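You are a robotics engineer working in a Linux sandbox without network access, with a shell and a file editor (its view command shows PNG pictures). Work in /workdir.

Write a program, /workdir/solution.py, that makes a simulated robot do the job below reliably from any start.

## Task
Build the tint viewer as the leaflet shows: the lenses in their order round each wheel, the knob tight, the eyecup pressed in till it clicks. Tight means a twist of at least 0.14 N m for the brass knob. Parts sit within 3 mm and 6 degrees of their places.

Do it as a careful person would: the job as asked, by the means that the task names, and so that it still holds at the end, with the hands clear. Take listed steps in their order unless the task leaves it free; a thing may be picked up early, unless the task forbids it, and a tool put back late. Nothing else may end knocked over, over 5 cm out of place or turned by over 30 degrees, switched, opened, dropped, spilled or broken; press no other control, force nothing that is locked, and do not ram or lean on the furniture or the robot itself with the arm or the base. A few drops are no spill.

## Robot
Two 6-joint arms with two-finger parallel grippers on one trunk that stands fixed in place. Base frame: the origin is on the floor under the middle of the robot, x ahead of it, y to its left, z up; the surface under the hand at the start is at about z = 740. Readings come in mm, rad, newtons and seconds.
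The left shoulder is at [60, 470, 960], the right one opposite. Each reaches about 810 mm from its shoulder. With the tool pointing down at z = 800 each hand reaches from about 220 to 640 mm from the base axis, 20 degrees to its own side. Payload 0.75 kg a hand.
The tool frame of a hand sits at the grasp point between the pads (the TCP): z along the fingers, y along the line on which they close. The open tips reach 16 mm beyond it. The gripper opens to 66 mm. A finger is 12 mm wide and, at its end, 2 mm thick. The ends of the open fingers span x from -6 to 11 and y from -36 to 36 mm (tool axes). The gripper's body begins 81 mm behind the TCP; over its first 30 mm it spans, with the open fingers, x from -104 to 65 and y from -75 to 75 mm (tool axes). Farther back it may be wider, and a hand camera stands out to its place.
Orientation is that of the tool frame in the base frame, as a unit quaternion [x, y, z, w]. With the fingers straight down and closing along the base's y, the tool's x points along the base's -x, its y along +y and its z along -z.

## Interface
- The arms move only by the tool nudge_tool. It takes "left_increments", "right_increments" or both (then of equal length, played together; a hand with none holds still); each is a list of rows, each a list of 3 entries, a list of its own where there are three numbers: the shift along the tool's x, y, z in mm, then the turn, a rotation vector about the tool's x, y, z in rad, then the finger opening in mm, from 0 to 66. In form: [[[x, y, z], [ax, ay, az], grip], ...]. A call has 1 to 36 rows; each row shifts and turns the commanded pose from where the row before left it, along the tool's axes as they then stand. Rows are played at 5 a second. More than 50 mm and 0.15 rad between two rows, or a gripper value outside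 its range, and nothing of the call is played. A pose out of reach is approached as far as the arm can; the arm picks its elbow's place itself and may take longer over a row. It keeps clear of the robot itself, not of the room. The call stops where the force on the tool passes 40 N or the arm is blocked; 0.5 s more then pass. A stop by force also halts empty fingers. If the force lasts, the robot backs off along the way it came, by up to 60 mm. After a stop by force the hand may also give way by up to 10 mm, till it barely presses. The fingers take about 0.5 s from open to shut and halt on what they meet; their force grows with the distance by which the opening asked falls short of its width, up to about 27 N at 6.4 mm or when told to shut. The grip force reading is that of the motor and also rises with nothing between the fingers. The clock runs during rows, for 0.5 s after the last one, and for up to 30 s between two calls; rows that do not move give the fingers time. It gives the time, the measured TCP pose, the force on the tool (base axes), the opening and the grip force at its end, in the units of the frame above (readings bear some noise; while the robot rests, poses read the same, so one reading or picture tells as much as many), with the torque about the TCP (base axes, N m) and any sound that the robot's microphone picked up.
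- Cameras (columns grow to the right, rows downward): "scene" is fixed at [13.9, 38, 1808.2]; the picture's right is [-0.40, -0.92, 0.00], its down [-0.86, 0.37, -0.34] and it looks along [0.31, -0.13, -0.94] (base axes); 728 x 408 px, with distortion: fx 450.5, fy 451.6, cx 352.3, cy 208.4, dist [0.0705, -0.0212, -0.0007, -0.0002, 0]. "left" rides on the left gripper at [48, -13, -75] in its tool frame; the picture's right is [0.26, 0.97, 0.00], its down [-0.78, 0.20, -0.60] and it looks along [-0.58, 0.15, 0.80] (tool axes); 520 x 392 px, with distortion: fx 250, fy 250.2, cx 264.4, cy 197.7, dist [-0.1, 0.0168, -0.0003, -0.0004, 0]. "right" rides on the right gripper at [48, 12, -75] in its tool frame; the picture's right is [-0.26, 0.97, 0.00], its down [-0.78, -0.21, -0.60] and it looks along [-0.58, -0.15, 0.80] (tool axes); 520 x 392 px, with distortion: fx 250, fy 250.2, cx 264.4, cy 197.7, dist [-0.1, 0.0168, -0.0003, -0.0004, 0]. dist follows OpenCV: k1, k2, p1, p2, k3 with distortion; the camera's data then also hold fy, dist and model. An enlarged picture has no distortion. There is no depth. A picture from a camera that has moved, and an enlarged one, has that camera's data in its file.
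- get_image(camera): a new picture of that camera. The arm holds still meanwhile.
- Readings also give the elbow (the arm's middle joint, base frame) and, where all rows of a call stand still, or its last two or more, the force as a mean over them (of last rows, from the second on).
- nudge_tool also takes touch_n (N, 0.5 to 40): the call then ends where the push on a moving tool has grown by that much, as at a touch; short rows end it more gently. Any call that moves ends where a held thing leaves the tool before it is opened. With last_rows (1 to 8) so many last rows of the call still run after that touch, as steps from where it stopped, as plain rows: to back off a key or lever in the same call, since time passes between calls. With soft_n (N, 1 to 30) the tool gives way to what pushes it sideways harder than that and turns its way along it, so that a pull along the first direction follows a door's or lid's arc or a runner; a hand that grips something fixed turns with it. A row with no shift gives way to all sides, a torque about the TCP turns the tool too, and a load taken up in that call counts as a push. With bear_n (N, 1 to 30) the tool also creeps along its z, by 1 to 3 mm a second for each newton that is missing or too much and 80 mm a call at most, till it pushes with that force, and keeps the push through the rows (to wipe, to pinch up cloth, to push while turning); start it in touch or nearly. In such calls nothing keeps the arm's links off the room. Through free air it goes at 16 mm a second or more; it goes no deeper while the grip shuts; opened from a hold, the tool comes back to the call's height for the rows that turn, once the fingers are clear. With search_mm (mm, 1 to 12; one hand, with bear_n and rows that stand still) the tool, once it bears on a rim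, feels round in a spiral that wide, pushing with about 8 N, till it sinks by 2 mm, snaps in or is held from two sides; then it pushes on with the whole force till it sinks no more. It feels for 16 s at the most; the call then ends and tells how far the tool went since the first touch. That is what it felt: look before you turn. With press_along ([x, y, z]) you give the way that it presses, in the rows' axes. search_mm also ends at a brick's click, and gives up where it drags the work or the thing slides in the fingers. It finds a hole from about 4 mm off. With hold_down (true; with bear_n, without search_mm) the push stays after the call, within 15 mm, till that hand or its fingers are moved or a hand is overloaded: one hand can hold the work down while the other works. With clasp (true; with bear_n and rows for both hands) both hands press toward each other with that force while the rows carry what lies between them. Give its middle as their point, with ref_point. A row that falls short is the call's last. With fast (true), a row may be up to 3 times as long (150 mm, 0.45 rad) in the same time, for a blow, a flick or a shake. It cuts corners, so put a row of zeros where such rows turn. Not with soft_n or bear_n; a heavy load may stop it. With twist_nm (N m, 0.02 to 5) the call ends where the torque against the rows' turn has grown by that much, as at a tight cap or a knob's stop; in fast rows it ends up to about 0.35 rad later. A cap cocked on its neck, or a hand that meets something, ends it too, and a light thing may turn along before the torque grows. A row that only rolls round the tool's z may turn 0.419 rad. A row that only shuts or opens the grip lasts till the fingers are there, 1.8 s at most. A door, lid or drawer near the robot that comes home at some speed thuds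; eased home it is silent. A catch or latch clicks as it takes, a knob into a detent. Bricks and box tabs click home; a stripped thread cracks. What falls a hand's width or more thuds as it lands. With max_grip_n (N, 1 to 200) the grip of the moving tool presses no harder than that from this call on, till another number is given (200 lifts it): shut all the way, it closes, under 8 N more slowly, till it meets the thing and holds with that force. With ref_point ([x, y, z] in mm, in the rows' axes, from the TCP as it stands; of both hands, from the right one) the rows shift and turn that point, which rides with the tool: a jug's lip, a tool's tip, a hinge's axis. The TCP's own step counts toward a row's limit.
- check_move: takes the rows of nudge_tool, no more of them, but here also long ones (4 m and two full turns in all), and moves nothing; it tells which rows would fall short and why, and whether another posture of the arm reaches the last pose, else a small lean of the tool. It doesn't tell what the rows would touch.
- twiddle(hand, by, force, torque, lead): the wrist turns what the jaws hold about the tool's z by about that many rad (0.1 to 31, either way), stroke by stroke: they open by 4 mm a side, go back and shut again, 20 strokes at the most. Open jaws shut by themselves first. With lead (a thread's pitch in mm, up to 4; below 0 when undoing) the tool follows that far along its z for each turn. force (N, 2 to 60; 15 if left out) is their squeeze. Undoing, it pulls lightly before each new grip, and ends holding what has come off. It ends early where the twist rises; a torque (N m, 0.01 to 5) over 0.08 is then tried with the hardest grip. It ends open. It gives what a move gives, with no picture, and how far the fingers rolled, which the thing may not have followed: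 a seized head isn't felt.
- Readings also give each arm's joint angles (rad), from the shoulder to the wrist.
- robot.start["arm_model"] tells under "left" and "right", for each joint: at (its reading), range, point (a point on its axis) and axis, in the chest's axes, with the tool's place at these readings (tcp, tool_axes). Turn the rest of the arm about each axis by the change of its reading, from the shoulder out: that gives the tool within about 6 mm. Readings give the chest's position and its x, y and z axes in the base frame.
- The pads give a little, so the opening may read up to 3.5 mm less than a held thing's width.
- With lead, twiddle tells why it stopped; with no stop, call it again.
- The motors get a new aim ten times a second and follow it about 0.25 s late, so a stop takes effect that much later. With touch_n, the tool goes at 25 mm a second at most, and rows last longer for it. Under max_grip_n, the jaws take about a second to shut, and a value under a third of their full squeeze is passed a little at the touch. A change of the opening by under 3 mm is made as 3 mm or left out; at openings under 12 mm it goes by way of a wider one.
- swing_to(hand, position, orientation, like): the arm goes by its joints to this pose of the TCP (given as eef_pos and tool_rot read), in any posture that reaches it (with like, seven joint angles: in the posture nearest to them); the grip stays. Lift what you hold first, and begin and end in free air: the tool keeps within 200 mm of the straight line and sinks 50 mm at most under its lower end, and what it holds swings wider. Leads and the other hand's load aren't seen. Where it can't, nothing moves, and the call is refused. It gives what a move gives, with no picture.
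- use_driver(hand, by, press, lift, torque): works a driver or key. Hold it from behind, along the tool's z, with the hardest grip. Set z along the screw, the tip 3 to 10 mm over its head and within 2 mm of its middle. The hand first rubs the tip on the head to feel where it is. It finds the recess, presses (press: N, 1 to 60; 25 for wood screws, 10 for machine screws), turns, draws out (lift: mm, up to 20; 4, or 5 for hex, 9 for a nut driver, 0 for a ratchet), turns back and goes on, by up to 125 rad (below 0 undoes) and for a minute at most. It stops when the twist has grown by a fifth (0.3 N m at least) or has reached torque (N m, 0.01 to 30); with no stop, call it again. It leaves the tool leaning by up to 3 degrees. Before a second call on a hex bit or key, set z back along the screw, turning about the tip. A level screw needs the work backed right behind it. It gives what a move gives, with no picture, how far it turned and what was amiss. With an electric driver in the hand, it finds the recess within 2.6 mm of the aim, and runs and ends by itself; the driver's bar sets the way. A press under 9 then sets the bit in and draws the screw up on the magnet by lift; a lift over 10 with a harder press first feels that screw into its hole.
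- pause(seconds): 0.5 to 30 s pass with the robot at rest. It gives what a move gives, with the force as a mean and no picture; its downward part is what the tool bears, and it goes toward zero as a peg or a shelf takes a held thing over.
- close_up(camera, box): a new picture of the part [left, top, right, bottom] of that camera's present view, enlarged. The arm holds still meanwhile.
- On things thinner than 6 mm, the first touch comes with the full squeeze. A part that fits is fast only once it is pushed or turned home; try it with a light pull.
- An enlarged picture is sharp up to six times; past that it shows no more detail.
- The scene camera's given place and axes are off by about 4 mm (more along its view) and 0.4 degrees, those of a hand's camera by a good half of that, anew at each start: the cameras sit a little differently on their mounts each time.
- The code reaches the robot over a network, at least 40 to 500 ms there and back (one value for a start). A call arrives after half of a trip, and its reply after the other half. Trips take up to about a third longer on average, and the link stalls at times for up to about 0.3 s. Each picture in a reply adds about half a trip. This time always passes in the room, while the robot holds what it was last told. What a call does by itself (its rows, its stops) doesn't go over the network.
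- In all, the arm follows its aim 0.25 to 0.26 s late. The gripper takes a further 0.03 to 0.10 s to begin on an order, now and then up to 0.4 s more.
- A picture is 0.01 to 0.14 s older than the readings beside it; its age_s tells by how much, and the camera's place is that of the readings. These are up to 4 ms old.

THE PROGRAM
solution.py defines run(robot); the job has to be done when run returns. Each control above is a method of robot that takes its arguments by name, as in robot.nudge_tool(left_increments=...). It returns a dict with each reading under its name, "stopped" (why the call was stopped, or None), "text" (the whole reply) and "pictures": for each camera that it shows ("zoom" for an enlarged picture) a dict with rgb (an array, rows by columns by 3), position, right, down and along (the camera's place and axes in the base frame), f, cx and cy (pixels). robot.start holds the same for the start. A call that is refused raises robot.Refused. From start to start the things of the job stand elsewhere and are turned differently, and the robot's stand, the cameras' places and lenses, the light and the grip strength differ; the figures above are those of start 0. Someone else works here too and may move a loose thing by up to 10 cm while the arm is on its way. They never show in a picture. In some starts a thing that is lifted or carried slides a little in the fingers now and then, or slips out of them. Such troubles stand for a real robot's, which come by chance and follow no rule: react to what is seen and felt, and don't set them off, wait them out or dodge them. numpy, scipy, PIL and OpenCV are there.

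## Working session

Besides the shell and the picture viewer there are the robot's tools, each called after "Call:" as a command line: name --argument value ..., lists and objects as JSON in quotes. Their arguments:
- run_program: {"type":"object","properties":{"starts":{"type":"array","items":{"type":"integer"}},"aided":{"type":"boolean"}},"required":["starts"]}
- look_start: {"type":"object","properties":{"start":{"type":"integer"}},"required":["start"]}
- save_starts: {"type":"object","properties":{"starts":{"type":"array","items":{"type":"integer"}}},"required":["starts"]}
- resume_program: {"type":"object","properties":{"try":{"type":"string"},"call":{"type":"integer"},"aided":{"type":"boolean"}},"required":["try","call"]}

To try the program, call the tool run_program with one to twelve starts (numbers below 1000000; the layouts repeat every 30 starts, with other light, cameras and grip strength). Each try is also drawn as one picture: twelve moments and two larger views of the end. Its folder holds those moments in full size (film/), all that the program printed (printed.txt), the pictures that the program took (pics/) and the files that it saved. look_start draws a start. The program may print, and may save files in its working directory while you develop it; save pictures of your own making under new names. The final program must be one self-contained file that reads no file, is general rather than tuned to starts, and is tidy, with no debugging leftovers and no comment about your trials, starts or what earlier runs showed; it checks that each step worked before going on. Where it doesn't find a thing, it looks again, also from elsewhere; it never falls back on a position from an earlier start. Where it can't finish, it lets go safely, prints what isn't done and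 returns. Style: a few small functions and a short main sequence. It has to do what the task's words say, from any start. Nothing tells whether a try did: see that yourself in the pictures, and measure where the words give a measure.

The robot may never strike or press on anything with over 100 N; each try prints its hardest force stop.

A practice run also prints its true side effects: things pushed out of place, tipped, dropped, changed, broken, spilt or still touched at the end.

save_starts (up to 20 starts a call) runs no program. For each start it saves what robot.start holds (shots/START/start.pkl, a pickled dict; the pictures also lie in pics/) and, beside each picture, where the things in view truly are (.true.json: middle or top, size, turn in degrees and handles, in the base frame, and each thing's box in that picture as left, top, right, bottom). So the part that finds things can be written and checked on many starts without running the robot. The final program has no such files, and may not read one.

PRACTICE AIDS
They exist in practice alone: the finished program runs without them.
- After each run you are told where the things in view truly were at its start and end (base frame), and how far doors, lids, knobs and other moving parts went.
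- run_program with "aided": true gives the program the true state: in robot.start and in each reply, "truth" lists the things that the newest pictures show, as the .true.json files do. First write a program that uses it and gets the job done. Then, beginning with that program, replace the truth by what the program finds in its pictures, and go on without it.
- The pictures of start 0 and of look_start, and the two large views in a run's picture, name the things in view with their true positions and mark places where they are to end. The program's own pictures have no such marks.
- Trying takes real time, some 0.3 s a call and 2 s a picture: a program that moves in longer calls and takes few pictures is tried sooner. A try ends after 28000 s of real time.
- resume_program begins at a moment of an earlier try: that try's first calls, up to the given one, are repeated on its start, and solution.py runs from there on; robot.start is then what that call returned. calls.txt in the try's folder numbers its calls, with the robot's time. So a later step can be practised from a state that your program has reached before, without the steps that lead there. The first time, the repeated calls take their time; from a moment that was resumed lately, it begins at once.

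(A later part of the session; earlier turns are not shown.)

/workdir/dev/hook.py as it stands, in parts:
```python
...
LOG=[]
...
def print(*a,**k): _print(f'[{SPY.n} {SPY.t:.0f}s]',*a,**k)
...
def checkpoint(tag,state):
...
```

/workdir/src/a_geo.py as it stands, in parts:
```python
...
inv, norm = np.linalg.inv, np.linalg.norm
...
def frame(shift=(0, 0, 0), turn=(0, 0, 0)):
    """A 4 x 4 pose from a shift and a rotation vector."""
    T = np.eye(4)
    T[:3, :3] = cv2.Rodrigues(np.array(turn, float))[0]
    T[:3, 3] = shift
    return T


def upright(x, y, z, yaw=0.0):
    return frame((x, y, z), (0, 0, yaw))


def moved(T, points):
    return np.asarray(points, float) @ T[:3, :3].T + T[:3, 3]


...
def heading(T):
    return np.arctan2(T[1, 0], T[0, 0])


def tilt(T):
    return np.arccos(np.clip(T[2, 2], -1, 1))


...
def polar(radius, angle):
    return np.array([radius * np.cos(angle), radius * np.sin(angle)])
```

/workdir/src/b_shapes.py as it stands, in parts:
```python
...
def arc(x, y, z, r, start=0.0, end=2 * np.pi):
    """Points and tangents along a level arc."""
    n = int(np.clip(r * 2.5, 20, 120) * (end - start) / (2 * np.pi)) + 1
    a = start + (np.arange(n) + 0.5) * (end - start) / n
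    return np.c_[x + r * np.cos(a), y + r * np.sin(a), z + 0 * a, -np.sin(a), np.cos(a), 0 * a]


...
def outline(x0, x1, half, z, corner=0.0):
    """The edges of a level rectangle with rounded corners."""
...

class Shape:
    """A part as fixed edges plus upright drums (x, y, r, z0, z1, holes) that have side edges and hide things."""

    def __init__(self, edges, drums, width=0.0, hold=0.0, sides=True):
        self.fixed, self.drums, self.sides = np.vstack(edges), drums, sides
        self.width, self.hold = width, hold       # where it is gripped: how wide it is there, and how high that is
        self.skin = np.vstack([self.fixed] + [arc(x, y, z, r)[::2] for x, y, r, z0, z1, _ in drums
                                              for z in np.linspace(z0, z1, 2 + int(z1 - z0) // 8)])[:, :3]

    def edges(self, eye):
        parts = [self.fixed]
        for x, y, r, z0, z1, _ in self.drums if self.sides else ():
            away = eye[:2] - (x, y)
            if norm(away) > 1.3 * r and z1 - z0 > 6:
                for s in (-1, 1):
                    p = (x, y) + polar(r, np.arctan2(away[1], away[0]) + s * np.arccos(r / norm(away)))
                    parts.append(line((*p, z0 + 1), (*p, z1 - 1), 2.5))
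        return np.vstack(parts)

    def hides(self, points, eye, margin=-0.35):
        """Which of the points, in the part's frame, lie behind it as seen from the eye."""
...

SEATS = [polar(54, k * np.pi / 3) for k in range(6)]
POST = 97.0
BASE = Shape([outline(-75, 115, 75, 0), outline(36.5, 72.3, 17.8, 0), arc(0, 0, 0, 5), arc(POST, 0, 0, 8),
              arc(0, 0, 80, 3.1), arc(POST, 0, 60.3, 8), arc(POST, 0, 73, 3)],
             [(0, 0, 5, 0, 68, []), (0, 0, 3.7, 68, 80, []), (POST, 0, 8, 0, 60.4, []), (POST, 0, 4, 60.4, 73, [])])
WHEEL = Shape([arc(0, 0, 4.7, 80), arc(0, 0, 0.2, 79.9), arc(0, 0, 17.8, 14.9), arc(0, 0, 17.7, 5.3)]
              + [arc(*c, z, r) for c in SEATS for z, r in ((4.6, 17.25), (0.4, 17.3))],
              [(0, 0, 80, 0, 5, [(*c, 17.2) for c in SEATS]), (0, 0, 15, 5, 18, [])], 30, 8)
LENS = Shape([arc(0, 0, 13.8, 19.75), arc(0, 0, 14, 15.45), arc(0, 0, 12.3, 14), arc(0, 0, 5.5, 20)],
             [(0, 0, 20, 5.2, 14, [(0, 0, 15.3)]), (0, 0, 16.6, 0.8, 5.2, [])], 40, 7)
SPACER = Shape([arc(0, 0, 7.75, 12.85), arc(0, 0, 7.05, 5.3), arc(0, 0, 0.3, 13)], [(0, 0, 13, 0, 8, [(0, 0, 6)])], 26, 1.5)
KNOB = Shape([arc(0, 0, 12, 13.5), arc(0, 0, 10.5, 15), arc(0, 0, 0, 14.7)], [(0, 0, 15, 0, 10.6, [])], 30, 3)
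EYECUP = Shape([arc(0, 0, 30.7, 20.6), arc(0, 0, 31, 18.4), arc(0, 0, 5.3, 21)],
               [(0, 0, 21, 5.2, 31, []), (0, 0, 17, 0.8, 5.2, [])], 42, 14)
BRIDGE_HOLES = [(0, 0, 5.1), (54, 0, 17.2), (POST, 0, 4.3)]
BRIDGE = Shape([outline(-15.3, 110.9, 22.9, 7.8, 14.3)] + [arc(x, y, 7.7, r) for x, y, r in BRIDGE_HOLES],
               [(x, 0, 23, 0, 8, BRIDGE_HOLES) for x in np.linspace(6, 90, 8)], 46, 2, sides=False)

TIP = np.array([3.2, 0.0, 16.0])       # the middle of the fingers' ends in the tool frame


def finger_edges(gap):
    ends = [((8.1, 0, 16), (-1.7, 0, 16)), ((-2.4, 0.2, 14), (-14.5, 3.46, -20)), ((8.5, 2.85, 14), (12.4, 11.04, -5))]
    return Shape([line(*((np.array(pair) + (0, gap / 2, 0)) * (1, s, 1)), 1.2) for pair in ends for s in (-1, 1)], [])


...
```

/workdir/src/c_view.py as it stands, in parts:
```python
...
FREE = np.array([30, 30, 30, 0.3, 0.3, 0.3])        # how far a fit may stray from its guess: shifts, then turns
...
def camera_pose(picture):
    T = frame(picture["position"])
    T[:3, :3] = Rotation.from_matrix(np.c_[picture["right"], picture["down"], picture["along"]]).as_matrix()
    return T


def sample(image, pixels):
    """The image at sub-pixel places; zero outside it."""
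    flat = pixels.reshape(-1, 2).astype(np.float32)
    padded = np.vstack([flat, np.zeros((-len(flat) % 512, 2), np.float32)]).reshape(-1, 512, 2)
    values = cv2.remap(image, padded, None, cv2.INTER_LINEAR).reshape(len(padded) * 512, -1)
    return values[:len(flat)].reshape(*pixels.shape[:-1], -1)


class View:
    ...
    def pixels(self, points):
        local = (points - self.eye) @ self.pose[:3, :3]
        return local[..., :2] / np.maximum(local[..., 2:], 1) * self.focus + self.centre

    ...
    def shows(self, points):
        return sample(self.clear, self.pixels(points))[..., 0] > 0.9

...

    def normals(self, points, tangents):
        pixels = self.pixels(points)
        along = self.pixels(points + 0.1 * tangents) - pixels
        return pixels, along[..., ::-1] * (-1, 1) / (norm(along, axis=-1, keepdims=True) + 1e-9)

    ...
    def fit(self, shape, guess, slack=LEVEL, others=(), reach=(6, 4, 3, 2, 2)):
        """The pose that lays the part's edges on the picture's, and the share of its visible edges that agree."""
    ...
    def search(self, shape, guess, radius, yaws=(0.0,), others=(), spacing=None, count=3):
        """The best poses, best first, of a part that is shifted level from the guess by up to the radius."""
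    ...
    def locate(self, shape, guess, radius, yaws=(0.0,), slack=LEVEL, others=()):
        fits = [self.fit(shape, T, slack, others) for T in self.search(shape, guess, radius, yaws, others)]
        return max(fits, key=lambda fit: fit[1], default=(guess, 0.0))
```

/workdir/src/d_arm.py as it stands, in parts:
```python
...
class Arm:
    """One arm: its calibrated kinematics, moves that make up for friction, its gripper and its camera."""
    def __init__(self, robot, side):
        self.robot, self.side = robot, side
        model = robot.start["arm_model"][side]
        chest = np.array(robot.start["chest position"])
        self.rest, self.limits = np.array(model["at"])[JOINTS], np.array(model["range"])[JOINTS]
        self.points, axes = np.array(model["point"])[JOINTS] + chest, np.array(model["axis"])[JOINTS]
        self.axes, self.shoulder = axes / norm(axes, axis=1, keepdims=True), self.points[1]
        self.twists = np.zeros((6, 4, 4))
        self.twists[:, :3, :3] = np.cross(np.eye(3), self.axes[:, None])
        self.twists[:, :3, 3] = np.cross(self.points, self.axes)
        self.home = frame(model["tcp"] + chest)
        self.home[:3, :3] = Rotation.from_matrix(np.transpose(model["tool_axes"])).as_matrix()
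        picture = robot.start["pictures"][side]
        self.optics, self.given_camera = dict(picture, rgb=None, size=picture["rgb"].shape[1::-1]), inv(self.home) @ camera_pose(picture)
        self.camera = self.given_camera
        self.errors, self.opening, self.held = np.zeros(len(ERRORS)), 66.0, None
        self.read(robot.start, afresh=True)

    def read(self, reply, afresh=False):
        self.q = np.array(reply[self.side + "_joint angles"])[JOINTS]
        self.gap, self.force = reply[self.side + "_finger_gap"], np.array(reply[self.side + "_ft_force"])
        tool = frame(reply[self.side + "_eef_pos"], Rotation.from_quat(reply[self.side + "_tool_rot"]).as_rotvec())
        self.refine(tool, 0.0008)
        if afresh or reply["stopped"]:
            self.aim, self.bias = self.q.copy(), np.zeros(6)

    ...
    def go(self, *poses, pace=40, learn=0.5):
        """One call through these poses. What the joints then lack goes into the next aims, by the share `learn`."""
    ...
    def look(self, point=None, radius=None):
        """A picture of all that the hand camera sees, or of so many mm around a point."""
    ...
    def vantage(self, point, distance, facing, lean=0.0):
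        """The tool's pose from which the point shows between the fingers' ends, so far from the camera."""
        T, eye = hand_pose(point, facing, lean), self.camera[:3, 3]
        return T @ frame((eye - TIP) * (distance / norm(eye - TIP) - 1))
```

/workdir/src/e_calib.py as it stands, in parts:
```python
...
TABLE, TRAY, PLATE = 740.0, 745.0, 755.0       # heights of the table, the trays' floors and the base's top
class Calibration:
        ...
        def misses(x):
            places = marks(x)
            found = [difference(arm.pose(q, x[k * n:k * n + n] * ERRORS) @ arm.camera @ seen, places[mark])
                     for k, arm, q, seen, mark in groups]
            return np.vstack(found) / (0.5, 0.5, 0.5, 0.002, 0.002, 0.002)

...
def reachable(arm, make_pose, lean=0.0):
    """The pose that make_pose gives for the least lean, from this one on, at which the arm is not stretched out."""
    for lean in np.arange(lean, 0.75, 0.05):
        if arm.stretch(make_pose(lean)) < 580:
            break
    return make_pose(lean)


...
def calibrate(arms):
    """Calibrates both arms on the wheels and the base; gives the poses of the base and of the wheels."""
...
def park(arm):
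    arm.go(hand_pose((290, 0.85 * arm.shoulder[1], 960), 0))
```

```bash
cd /workdir && cat src/e_calib.py; cat dev/build.py dev/hook.py dev/load.py dev/show.py dev/embed.py; cat /tmp/lib.py
```

```text
# ---------------------------------------------------------------- calibration

TABLE, TRAY, PLATE = 740.0, 745.0, 755.0       # heights of the table, the trays' floors and the base's top


class Calibration:
    """Fits both arms' errors to sightings of marks: parts that lie level at a known height."""

    def __init__(self, arms):
        self.arms, self.marks, self.sightings = arms, [], []
        self.finger_fit = dict.fromkeys(arms, 0.5)

    def mark(self, T):
        self.marks.append(T)
        return len(self.marks) - 1

    def add(self, arm, view, T, mark):
        self.sightings.append((arm, arm.q, inv(view.pose) @ T, mark))

    def fingers(self, arm, view):
        """Places the camera relative to the fingers, by the best sighting of them so far."""
        if self.finger_fit[arm] > 0.93:
            return
        slack = np.array([4, 4, 4, 0.002, 0.002, 0.004])
        whole = View(view.picture, view.pose)
        T, quality = whole.locate(finger_edges(arm.gap), view.pose @ inv(arm.given_camera), 7, slack=slack)
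        if quality > self.finger_fit[arm]:
            arm.camera, self.finger_fit[arm] = inv(T) @ view.pose, quality

    def adjust(self):
        n = len(ERRORS)
        groups = [(k, arm, *map(np.array, zip(*[s[1:] for s in self.sightings if s[0] is arm])))
                  for k, arm in enumerate(self.arms) if any(s[0] is arm for s in self.sightings)]

        def marks(x):
            return np.array([stepped(T, np.r_[s[:2], 0, 0, 0, s[2] / 100])
                             for T, s in zip(self.marks, x[2 * n:].reshape(-1, 3))])

        def misses(x):
            places = marks(x)
            found = [difference(arm.pose(q, x[k * n:k * n + n] * ERRORS) @ arm.camera @ seen, places[mark])
                     for k, arm, q, seen, mark in groups]
            return np.vstack(found) / (0.5, 0.5, 0.5, 0.002, 0.002, 0.002)

        x = np.concatenate([arm.errors / ERRORS for arm in self.arms] + [np.zeros(3 * len(self.marks))])
        trust = np.ones((len(self.sightings), 1))
        for tolerance in (8, 4, 4):
            x = least_squares(lambda x: np.r_[(misses(x) * trust).ravel(), x[:2 * n], x[2 * n:] / 100], x, max_nfev=6).x
            trust = 1 / np.hypot(1, norm(misses(x), axis=1, keepdims=True) / tolerance)
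        for k, arm in enumerate(self.arms):
            arm.errors = x[k * n:k * n + n] * ERRORS
        self.misses = norm(misses(x), axis=1)
        self.marks = list(marks(x))


def reachable(arm, make_pose, lean=0.0):
    """The pose that make_pose gives for the least lean, from this one on, at which the arm is not stretched out."""
    for lean in np.arange(lean, 0.75, 0.05):
        if arm.stretch(make_pose(lean)) < 580:
            break
    return make_pose(lean)


def find_mark(arm, calibration, shape, height, spots, yaws):
    """Looks at one spot after the other until the part shows; the arm may not be calibrated yet."""
    for spot in spots:
        point = np.array([*spot, height])
        arm.go(reachable(arm, lambda lean: arm.vantage(point, 380, arm.bearing(point), lean), -0.1))
        view = arm.look()
        calibration.fingers(arm, view)
        guesses = view.search(shape, frame(point), 150, yaws, spacing=5, count=5)
        T, quality = max((view.fit(shape, T, FREE, reach=(10, 8, 6, 4, 3, 2, 2)) for T in guesses),
                         key=lambda fit: fit[1], default=(None, 0))
        if quality > 0.45:
            mark = calibration.mark(upright(*T[:2, 3], height, heading(T)))
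            calibration.add(arm, view, T, mark)
            calibration.adjust()
            return mark
    raise Unfinished("a wheel or the base is nowhere to be seen")


def circle_mark(arm, calibration, shape, mark, views):
    """Sights a mark from several (distance, turn, lean)."""
    for distance, turn, lean in views:
        point = moved(calibration.marks[mark], (20 if shape is BASE else 0, 0, 0))
        T = reachable(arm, lambda lean: arm.vantage(point, distance, arm.bearing(point) + turn, lean), lean)
        if arm.joints(T) is not None and arm.go(T):
            view = arm.look()
            calibration.fingers(arm, view)
            T, quality = view.locate(shape, calibration.marks[mark], 30, (-0.06, 0, 0.06), FREE)
            if quality > 0.45:
                calibration.add(arm, view, T, mark)
                calibration.adjust()


def calibrate(arms):
    """Calibrates both arms on the wheels and the base; gives the poses of the base and of the wheels."""
    calibration, base, wheels = Calibration(arms), None, []
    for arm in arms:
        park(arm)
    for arm in arms:
        y = np.sign(arm.shoulder[1])
        spots = [(520, 310 * y), (520, 190 * y), (520, 430 * y), (400, 250 * y), (400, 400 * y), (620, 310 * y)]
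        wheels.append(find_mark(arm, calibration, WHEEL, TRAY, spots, np.arange(0, 1, 0.17)))
        circle_mark(arm, calibration, WHEEL, wheels[-1], [(290, 1.3, 0), (230, 0.4, 0.35), (230, -0.4, -0.2), (290, -1.3, 0)])
        if base is None:
            middle = calibration.marks[wheels[0]][:2, 3] - (60, 310 * y)
            spots = middle + [(0, 0), (0, 100), (0, -100), (-100, 0), (100, 0)]
            base = find_mark(arm, calibration, BASE, PLATE, spots, np.arange(0, 2 * np.pi, 0.13))
        circle_mark(arm, calibration, BASE, base, [(300, 0.5, 0), (260, -0.5, 0.3), (260, 0, 0)])
        park(arm)
    return calibration, calibration.marks[base], [calibration.marks[k] for k in wheels]


def park(arm):
    arm.go(hand_pose((290, 0.85 * arm.shoulder[1], 960), 0))
import sys,glob
src=''.join(open(f).read() for f in sorted(glob.glob('/workdir/src/*.py')))
extra=''.join('\n\n'+open(f).read() for f in sys.argv[1:])
compile(src+extra,'solution.py','exec')
open('/workdir/solution.py','w').write(src+extra)
print(len(src.splitlines()),'lines')
# ---- development logging
import pickle, time, traceback, sys
np.set_printoptions(suppress=True, precision=2, linewidth=200)
LOG=[]
class Spy:
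    def __init__(s,r): s.r=r; s.start=r.start; s.Refused=r.Refused; s.n=0; s.t=0; s.last=r.start
    def __getattr__(s,k):
        f=getattr(s.r,k)
        def g(**a):
            r=f(**a); s.n+=1; s.t=r.get('t',s.t)
            if 't' in r: s.last=r
            if r.get('truth'): s.truth=r['truth']
            if r.get('stopped'): print('  STOP',s.n,k,r['stopped'])
            LOG.append(dict(kind='call',n=s.n,name=k,args={x:(len(y) if 'incre' in x else y) for x,y in a.items()},r={x:y for x,y in r.items() if x!='pictures'}))
            return r
        return g
_vi=View.__init__
def _vinit(s,picture,pose,blockers=()):
    _vi(s,picture,pose,blockers); s.rec=dict(kind='view',n=SPY.n,pic=picture,pose=pose,blockers=blockers,fits=[],tag=''); LOG.append(s.rec)
View.__init__=_vinit
_vf=View.fit
def _vfit(s,shape,guess,*a,**k):
    T,q=_vf(s,shape,guess,*a,**k); name=[n for n,v in globals().items() if v is shape]
    others=k.get('others',a[1] if len(a)>1 else ())
    P,_=s.edges(shape,T,others); P=P[s.shows(P)] if len(P) else P
    s.rec['fits'].append(dict(name=name[0] if name else '?',guess=guess,T=T,q=q,px=s.pixels(P).astype(np.float32))); return T,q
View.fit=_vfit
_print=print
def print(*a,**k): _print(f'[{SPY.n} {SPY.t:.0f}s]',*a,**k)
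_run=globals().get('run')
def run(robot):
    global SPY
    SPY=Spy(robot); SPY.truth=robot.start.get('truth'); LOG.append(dict(kind='start',start=dict(robot.start))); t0=time.time()
    try: (globals().get('test') or _run)(SPY)
    except Exception: _print(traceback.format_exc())
    finally:
        pickle.dump(LOG,open('log.pkl','wb')); print('real %.0f s, cpu %.0f s'%(time.time()-t0,time.process_time()))
def checkpoint(tag,state):
    import copy
    class P(pickle.Pickler):
        def persistent_id(s,o):
            if o is SPY: return 'SPY'
            if isinstance(o,Shape):
                for n,v in globals().items():
                    if v is o: return 'G'+n
            if isinstance(o,type) and globals().get(o.__name__) is o and o.__module__==Arm.__module__: return 'G'+o.__name__
    with open(f'ck_{SPY.n}.pkl','wb') as f: P(f).dump(state)
    print('checkpoint',tag)
def restore(b64,n):
    import base64,io,zlib
    class U(pickle.Unpickler):
        def persistent_load(s,i): return SPY if i=='SPY' else globals()[i[1:]]
    SPY.n=n
    return U(io.BytesIO(zlib.decompress(base64.b64decode(b64)))).load()
import pickle,numpy as np,sys,cv2,glob
sys.path.insert(0,'/workdir/dev')
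exec(''.join(open(f).read() for f in sorted(glob.glob('/workdir/src/*.py'))))
np.set_printoptions(suppress=True,precision=2,linewidth=200)
def log(run): return pickle.load(open(sorted(glob.glob(f'/workdir/runs/*{run}*'))[-1]+'/log.pkl','rb'))
def views(run): return [e for e in log(run) if e['kind']=='view']
def view(e): return View(e['pic'],e['pose'],e['blockers'])
class Fake:
    def __init__(s,start): s.start=start
# python3 dev/show.py run "[view idx]" cols scale : views with their best fits drawn
import sys,pickle,cv2,numpy as np,glob
sys.path.insert(0,'/workdir/dev')
from sheet import sheet
run=sys.argv[1] if '/' in sys.argv[1] else sorted(glob.glob(f'runs/*{sys.argv[1]}*'))[-1]
L=[e for e in pickle.load(open(run+'/log.pkl','rb')) if e['kind']=='view']
if len(sys.argv)<3:
    for i,e in enumerate(L):
        b={}
        for f in e['fits']: b[f['name']]=max(b.get(f['name'],0),round(float(f['q']),2))
        print(i,'call',e['n'],b)
    sys.exit()
a=sys.argv[2]
idx=[i for i,e in enumerate(L) if e['n'] in eval(a[1:])] if a[0]=='c' else [i for i in eval(a) if i<len(L)]
cols=int(sys.argv[3]) if len(sys.argv)>3 else 3;sc=float(sys.argv[4]) if len(sys.argv)>4 else 1;ims=[];lab=[]
for i in idx:
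    e=L[i];P=e['pic'];im=np.ascontiguousarray(P['rgb'][:,:,::-1]);T=e['pose'];b={}
    if len(sys.argv)<6:
        for B in e['blockers']:
            v=(B-T[:3,3])@T[:3,:3];u=v[:,:2]/np.maximum(v[:,2:],1)*P['f']+[P['cx'],P['cy']];cv2.polylines(im,[cv2.convexHull(u.clip(-9999,9999).astype(np.int32))],True,(255,200,0))
        for f in e['fits']:
            k=(f['name'],tuple((f['T'][:2,3]/25).round()) if f['q']>.5 else 0)
            if k not in b or f['q']>=b[k]['q']:b[k]=f
        for k,f in b.items():
            if f['q']<=.5 and any(g['name']==f['name'] and g['q']>.5 for g in b.values()):continue
            for u in f['px']:cv2.circle(im,(int(u[0]*16),int(u[1]*16)),14,(0,0,255) if f['q']>.5 else (255,0,255),-1,16,4)
    q={}
    for f in e['fits']:q[f['name'][:3]]=max(q.get(f['name'][:3],0),f['q'])
    ims.append(im[::-1,::-1]);lab.append(f"{i} c{e['n']} "+' '.join(f'{k}{v:.2f}' for k,v in q.items()))
sheet(ims,cols,'v/a.png',lab,sc);print(len(L))
# python3 dev/embed.py runs/X n  -> /tmp/ck.py defines STATE()
import sys,base64,zlib
b=base64.b64encode(zlib.compress(open(f'{sys.argv[1]}/ck_{sys.argv[2]}.pkl','rb').read())).decode()
open('/tmp/ck.py','w').write(f'def STATE(): return restore("{b}",{sys.argv[2]})\n')
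def up(z): return frame((0,0,z))
def tips(T): return moved(T,TIP)
def deg(a): return round(float(np.degrees(a)),1)
def travel(a,T,z=875):
    P=a.pose();w=[]
    if tips(P)[2]<z-10:
        Q=up(z-tips(P)[2])@P
        if a.joints(Q) is not None: w.append(Q)
    if tips(T)[2]<z-10: w.append(up(z-tips(T)[2])@T)
    a.go(*w,T,learn=0.3)
def lean_for(a,pts):
    for l in np.arange(0,.7,.03):
        if all(a.stretch(hand_pose((*p[:2],875),a.bearing(p),l))<588 for p in pts): return l
def rep(a,T,tag):
    print(tag,'err',difference(a.pose(),T)[:3].round(1),'F',a.force,'gap',a.gap,'lag',((a.aim-a.q)*1e3).round(0))
def tpose(truth,name,k=0,z=TRAY):
    t=[t for t in truth if t['name'].startswith(name)][k];return upright(*t['centre'][:2],z)
def pick(a,shape,T,l,facing=None,yaws=(0,),at=(0,0),radius=40):
    facing=a.bearing(T[:3,3]) if facing is None else facing
    G=lambda T:hand_pose(moved(T,(*at,shape.hold+5*abs(np.sin(l)))),facing,l)
    a.opening=min(66,shape.width+18)
    travel(a,up(55)@G(T));v=a.look(T[:3,3],radius*1.3);T,q=v.locate(shape,T,14,yaws);print('pick sees',round(q,2),T[:3,3],deg(tilt(T)))
    a.glide(up(10)@G(T));a.glide(G(T),6);a.trim(G(T),.8);rep(a,G(T),'at')
    v=a.look(T[:3,3],radius);T2,q=v.locate(shape,T,3);print('  again',round(q,2),difference(T2,T)[:3])
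    a.grip(0);H=inv(a.pose())@T2;rep(a,G(T),'shut');a.glide(up(12)@G(T));a.go(up(55)@G(T))
    return inhand(a,shape,H,radius)
def inhand(a,shape,H,radius=40):
    P=a.pose()@H;v=a.look(P[:3,3],radius);T,q=v.locate(shape,P,4,slack=np.array([3,3,3,.05,.05,.1]));d=difference(T,P)
    print('  in hand',round(q,2),d[:3],np.degrees(d[3:]),'gap',a.gap);return inv(a.pose())@T
def seat(H,point,facing,l):
    T=hand_pose((0,0,0),facing,l);ax=(T@H)[:3,2];T=frame(turn=np.cross(ax,(0,0,1)))@T
    return frame(point-(T@H)[:3,3])@T
def lower(a,S,z0,steps):
    a.glide(up(z0)@S);rep(a,up(z0)@S,'glided');n=SPY.n;a.trim(up(z0)@S);print('trims',SPY.n-n);rep(a,up(z0)@S,'entry')
    for z in steps:
        a.go(up(z)@S,pace=10,learn=.3);rep(a,up(z)@S,f' z{z}')
def release(a,shape,S,z):
    a.grip(shape.width+8);rep(a,S,'open');a.glide(up(25)@S);a.go(up(z)@S)

def tru(name,near=None):
    print('   truth',[(t['centre'],t['foot_top_z'],t['tilt'],t['yaw']) for t in SPY.truth if t['name'].startswith(name) and (near is None or norm(np.array(t['centre'][:2])-near[:2])<15)])
```

View /workdir/v/a.png

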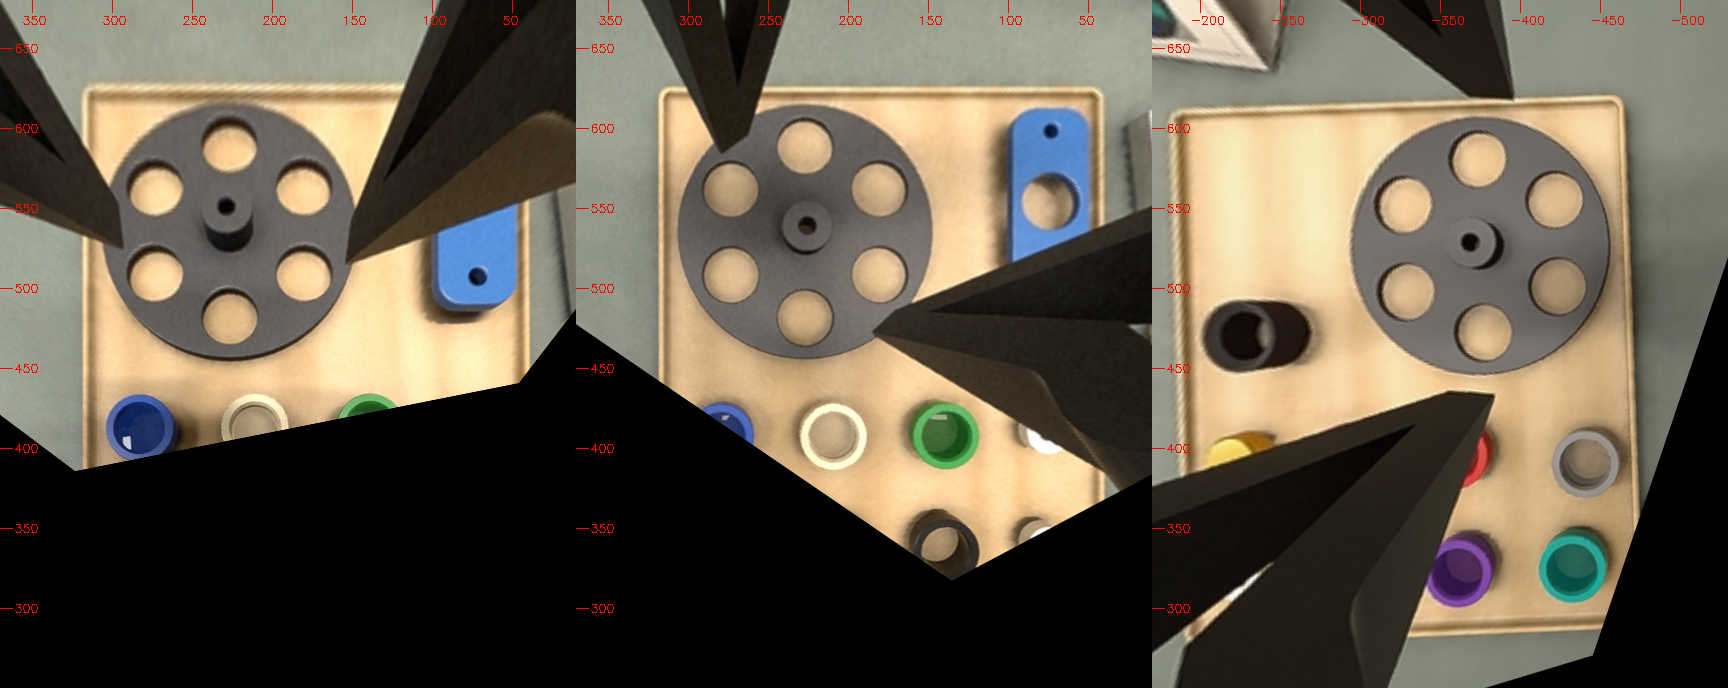

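```bash
cd /workdir && python3 - <<'E'
import json,glob,numpy as np
d=json.load(open(glob.glob('shots/3/pics/*scene*.true.json')[0]))
L=d if isinstance(d,list) else d.get('things',d)
for t in L[:16]: print({k:v for k,v in t.items() if k in('name','centre','yaw','tilt','size','foot_top_z')})
for s in range(20):
    T={}
    for f in glob.glob(f'shots/{s}/pics/*.true.json'):
        d=json.load(open(f));L=d if isinstance(d,list) else d.get('things',d)
        for t in L:T[t['name']]=t
    b=[t for n,t in T.items() if 'base' in n][0]
    W=[t for n,t in T.items() if 'wheel' in n]
    c=np.mean([w['centre'][:2] for w in W],0)
    odd=[(n.split()[0],(np.array(t['centre'][:2])-c).round().astype(int).tolist(),t['foot_top_z'][0],t['tilt']) for n,t in T.items() if 'lens' in n and (t['tilt']>1 or t['foot_top_z'][0]<743.5)]
    print(s,c.round(),'base',(b['centre'][:2]-c).round(),round((b['yaw']+90+180)%360-180),odd)
E
```

```text
{'name': 'tint viewer base', 'centre': [520.0, -65.0, 787.0], 'size': [150.0, 190.0, 95.0], 'yaw': -84.0, 'tilt': 0, 'foot_top_z': [740.0, 835.0]}
{'name': 'white spacer', 'centre': [339.0, 84.0, 755.0], 'size': [26.0, 26.0, 8.0], 'yaw': -90.0, 'tilt': 0, 'foot_top_z': [751.0, 759.0]}
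{'name': 'white spacer', 'centre': [409.0, 84.0, 755.0], 'size': [26.0, 26.0, 8.0], 'yaw': -90.0, 'tilt': 0, 'foot_top_z': [751.0, 759.0]}
{'name': 'white spacer', 'centre': [339.0, -244.0, 755.0], 'size': [26.0, 26.0, 8.0], 'yaw': -90.0, 'tilt': 0, 'foot_top_z': [751.0, 759.0]}
{'name': 'lens wheel', 'centre': [533.0, 230.0, 754.0], 'size': [160.0, 160.0, 18.0], 'yaw': -90.0, 'tilt': 0, 'foot_top_z': [745.0, 763.0]}
{'name': 'red tint lens', 'centre': [407.0, -374.0, 752.0], 'size': [40.0, 40.0, 14.0], 'yaw': -90.0, 'tilt': 0, 'foot_top_z': [745.0, 759.0]}
{'name': 'orange tint lens', 'centre': [337.0, 282.0, 752.0], 'size': [40.0, 40.0, 14.0], 'yaw': -90.0, 'tilt': 0, 'foot_top_z': [745.0, 759.0]}
{'name': 'yellow tint lens', 'centre': [337.0, -306.0, 752.0], 'size': [40.0, 40.0, 14.0], 'yaw': -90.0, 'tilt': 0, 'foot_top_z': [745.0, 759.0]}
{'name': 'green tint lens', 'centre': [407.0, 146.0, 752.0], 'size': [40.0, 40.0, 14.0], 'yaw': -90.0, 'tilt': 0, 'foot_top_z': [745.0, 759.0]}
{'name': 'brown tint lens', 'centre': [337.0, 214.0, 752.0], 'size': [40.0, 40.0, 14.0], 'yaw': -90.0, 'tilt': 0, 'foot_top_z': [745.0, 759.0]}
{'name': 'grey tint lens', 'centre': [399.0, -452.0, 752.0], 'size': [40.0, 40.0, 14.0], 'yaw': 118.0, 'tilt': 0, 'foot_top_z': [745.0, 759.0]}
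{'name': 'lens wheel', 'centre': [533.0, -390.0, 754.0], 'size': [160.0, 160.0, 18.0], 'yaw': -90.0, 'tilt': 0, 'foot_top_z': [745.0, 763.0]}
{'name': 'blue tint lens', 'centre': [407.0, 282.0, 752.0], 'size': [40.0, 40.0, 14.0], 'yaw': -90.0, 'tilt': 0, 'foot_top_z': [745.0, 759.0]}
{'name': 'teal tint lens', 'centre': [337.0, -442.0, 752.0], 'size': [40.0, 40.0, 14.0], 'yaw': -90.0, 'tilt': 0, 'foot_top_z': [745.0, 759.0]}
{'name': 'cream tint lens', 'centre': [407.0, 214.0, 752.0], 'size': [40.0, 40.0, 14.0], 'yaw': -90.0, 'tilt': 0, 'foot_top_z': [745.0, 759.0]}
{'name': 'pink tint lens', 'centre': [407.0, -306.0, 752.0], 'size': [40.0, 40.0, 14.0], 'yaw': -90.0, 'tilt': 0, 'foot_top_z': [745.0, 759.0]}
0 [ 483. -440.] base [-20. 282.] -1 [('orange', [-212, 735], 740.0, 0), ('teal', [-214, -110], 739.0, 9)]
1 [ 533. -340.] base [-73. 309.] 172 []
2 [ 533. -290.] base [-27. 291.] 6 [('yellow', [-136, -115], 740.0, 0), ('teal', [-217, -109], 738.0, 9)]
3 [ 533. -390.] base [-13. 325.] 6 []
4 [ 533. -390.] base [-74. 328.] -8 []
5 [ 533. -290.] base [-59. 288.] -4 [('teal', [-137, -114], 740.0, 0)]
6 [ 533. -240.] base [-85. 289.] 3 []
7 [ 533. -390.] base [-13. 316.] -13 []
8 [ 533. -390.] base [-58. 317.] 13 []
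9 [ 483. -240.] base [-95. 310.] -3 [('orange', [-209, 734], 740.0, 0)]
10 [ 483. -290.] base [-57. 311.] -89 [('orange', [-140, 734], 740.0, 0)]
11 [ 533. -290.] base [-32. 293.] -7 [('brown', [-150, 734], 740.0, 0)]
12 [ 533. -390.] base [-28. 333.] -1 []
13 [ 533. -290.] base [-33. 313.] 6 [('purple', [-183, -110], 739.0, 9)]
14 [ 481. -344.] base [ -4. 307.] 11 []
15 [ 583. -340.] base [-103.  313.] -6 []
16 [ 583. -290.] base [-65. 328.] 1 [('brown', [-175, 734], 740.0, 0)]
17 [ 583. -347.] base [-88. 332.] 172 [('orange', [-197, 739], 738.0, 8)]
18 [ 583. -440.] base [-82. 326.] 7 [('teal', [-128, -112], 740.0, 0)]
19 [ 585. -333.] base [-35. 313.] 4 []
```

```bash
cd /workdir && sed -i 's/\bTRAY\b/FLOOR/g' src/e_calib.py && python3 - <<'E'
import re
p='/workdir/src/b_shapes.py';s=open(p).read()
a=s.index('class Shape:');b=s.index('    def edges(self, eye):')
s=s[:a]+'''class Shape:
    """A part as fixed edges plus upright drums (x, y, r, z0, z1, holes) that have side edges and hide things."""

    def __init__(self, edges, drums=(), width=0.0, hold=0.0, repeat=24, face=(0, 0), sides=True):
        self.fixed, self.drums, self.sides = np.vstack(edges), drums, sides
        self.width, self.hold = width, hold       # where it is gripped: how wide it is there, and how high that is
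        self.repeat = repeat                      # how often it looks the same in a full turn; 24 if it is round
        self.yaws = np.arange(0, 2 * np.pi / repeat, 0.15) if repeat < 24 else [0.0]
        self.face = arc(0, 0, *face)[:, :3]       # a ring (height, radius) on its top that shows its colour
        self.skin = np.vstack([self.fixed] + [arc(x, y, z, r)[::2] for x, y, r, z0, z1, _ in drums
                                              for z in np.linspace(z0, z1, 2 + int(z1 - z0) // 8)])[:, :3]

'''+s[b:]
a=s.index('SEATS = ');b=s.index('TIP = ')
s=s[:a]+'''SEATS = [polar(54, k * np.pi / 3) for k in range(6)]
POST = 97.0
TRAY = Shape([outline(-165, 165, 138, 12, 5), outline(-160, 160, 133, 12)])
BASE = Shape([outline(-75, 115, 75, 0), outline(36.5, 72.3, 17.8, 0), arc(0, 0, 0, 5), arc(POST, 0, 0, 8),
              arc(0, 0, 80, 3.1), arc(POST, 0, 60.3, 8), arc(POST, 0, 73, 3)],
             [(0, 0, 5, 0, 68, []), (0, 0, 3.7, 68, 80, []), (POST, 0, 8, 0, 60.4, []), (POST, 0, 4, 60.4, 73, [])],
             width=10, hold=12, repeat=1)
WHEEL = Shape([arc(0, 0, 4.7, 80), arc(0, 0, 0.2, 79.9), arc(0, 0, 17.8, 14.9), arc(0, 0, 17.7, 5.3)]
              + [arc(*c, z, r) for c in SEATS for z, r in ((4.6, 17.25), (0.4, 17.3))],
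              [(0, 0, 80, 0, 5, [(*c, 17.2) for c in SEATS]), (0, 0, 15, 5, 18, [])],
              width=30, hold=8, repeat=6, face=(5, 28))
LENS = Shape([arc(0, 0, 13.8, 19.75), arc(0, 0, 14, 15.45), arc(0, 0, 12.3, 14), arc(0, 0, 5.5, 20)],
             [(0, 0, 20, 5.2, 14, [(0, 0, 15.3)]), (0, 0, 16.6, 0.8, 5.2, [])], width=40, hold=7, face=(14, 17.6))
SPACER = Shape([arc(0, 0, 7.75, 12.85), arc(0, 0, 7.05, 5.3), arc(0, 0, 0.3, 13)],
               [(0, 0, 13, 0, 8, [(0, 0, 6)])], width=26, hold=1.5, face=(8, 9.5))
KNOB = Shape([arc(0, 0, 12, 13.5), arc(0, 0, 10.5, 15), arc(0, 0, 0, 14.7)],
             [(0, 0, 15, 0, 10.6, [])], width=30, hold=3, face=(12, 9))
EYECUP = Shape([arc(0, 0, 30.7, 20.6), arc(0, 0, 31, 18.4), arc(0, 0, 5.3, 21)],
               [(0, 0, 21, 5.2, 31, []), (0, 0, 17, 0.8, 5.2, [])], width=42, hold=14, face=(31, 19.5))
BRIDGE_HOLES = [(-54, 0, 5.1), (0, 0, 17.2), (POST - 54, 0, 4.3)]
BRIDGE = Shape([outline(-69.3, 56.9, 22.9, 7.8, 14.3)] + [arc(x, y, 7.7, r) for x, y, r in BRIDGE_HOLES],
               [(x, 0, 23, 0, 8, BRIDGE_HOLES) for x in np.linspace(-48, 36, 8)],
               width=46, hold=2, repeat=1, face=(8, 20), sides=False)

'''+s[b:]
s=s.replace("for pair in ends for s in (-1, 1)], [])","for pair in ends for s in (-1, 1)])")
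open(p,'w').write(s)

p='/workdir/src/c_view.py';s=open(p).read()
s=s.replace('''    def normals(self, points''','''    def ignore(self, things):
        """Masks the edges of these (shape, pose) pairs, so that a search finds only new things."""
        for shape, T in things:
            for u, v in self.pixels(self.edges(shape, T)[0]).clip(-99, 9999).round().astype(int).tolist():
                cv2.circle(self.clear, (u, v), 3, 0, -1)

    def colour(self, shape, T):
        """The logarithm of the red, green and blue on a part's top."""
        points = moved(T, shape.face)
        shown = self.pixels(points[self.shows(points)])
        return np.log(np.median(sample(self.rgb, shown), 0) + 8.0) if len(shown) else np.zeros(3)

    def normals(self, points''')
open(p,'w').write(s)

p='/workdir/src/d_arm.py';s=open(p).read()
s=s.replace('''        self.optics, self.given_camera = dict(picture, rgb=None, size=picture["rgb"].shape[1::-1]), inv(self.home) @ camera_pose(picture)
        self.camera = self.given_camera
''','''        self.optics = dict(picture, rgb=None, size=picture["rgb"].shape[1::-1])
        self.camera = self.given_camera = inv(self.home) @ camera_pose(picture)
''')
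open(p,'w').write(s)
E
cat > /tmp/test.py <<'E'
def test(robot):
    arms=[Arm(robot,s) for s in('left','right')]
    cal,base,wheels=calibrate(arms)
    print('misses',cal.misses.round(1));print('base',base[:3,3],np.degrees(heading(base)),[w[:3,3] for w in wheels])
    checkpoint('cal',(arms,cal,base,wheels))
    known=[(BASE,base)]+[(WHEEL,w) for w in wheels]
    for arm,w in zip(arms,wheels):
        s=np.sign(arm.shoulder[1]);c=np.r_[w[:2,3]+(-75,-49*s),TABLE]
        for off,facing in(((-30,20*s),0),((0,-90*s),-0.8*s)):
            p=c+(*off,10)
            arm.go(reachable(arm,lambda l:arm.vantage(p,370,facing,l),-0.1));v=arm.look()
            T,q=v.locate(TRAY,frame(c),60,np.arange(-.15,.16,.05),others=known);print('tray',round(q,2),T[:3,3]-c,np.degrees(heading(T)))
            if q>.3: known.append((TRAY,T))
            v.ignore(known)
            for shape,z,n in((LENS,745,9),(SPACER,751,3),(KNOB,751,2),(EYECUP,745,2),(BRIDGE,751,2)):
                v.ignore(known)
                for G in v.search(shape,upright(*p[:2],z),240,shape.yaws,spacing=4,count=n):
                    T,q=v.fit(shape,G)
                    if q<.4 or any(norm(T[:2,3]-K[:2,3])<18 for sh,K in known if sh is not TRAY): continue
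                    z_=arm.look(T[:3,3],60 if shape is BRIDGE else 30)
                    fits=[(z_.locate(sh,upright(*T[:2,3],zz,heading(T)),6,(0,np.pi) if sh is BRIDGE else (0,),FREE),nm,sh) for sh,zz,nm in((LENS,745,'lens'),(SPACER,751,'spacer'),(KNOB,751,'knob'),(EYECUP,745,'eyecup'),(BRIDGE,751,'bridge')) if (sh is BRIDGE)==(shape is BRIDGE)]
                    (T2,q2),nm,sh=max(fits,key=lambda f:f[0][1])
                    print(nm,'wide %.2f'%q,[round(float(f[0][1]),2) for f in fits],T2[:3,3].round(1),'tilt %.0f'%np.degrees(tilt(T2)),np.exp(z_.colour(sh,T2)).round()-8)
                    if q2>.5: known.append((sh,T2));LOG.append(dict(kind='find',name=nm,T=T2,q=q2,col=z_.colour(sh,T2),side=arm.side))
        park(arm)
E
python3 dev/build.py dev/hook.py /tmp/test.py
```

```text
616 lines
```

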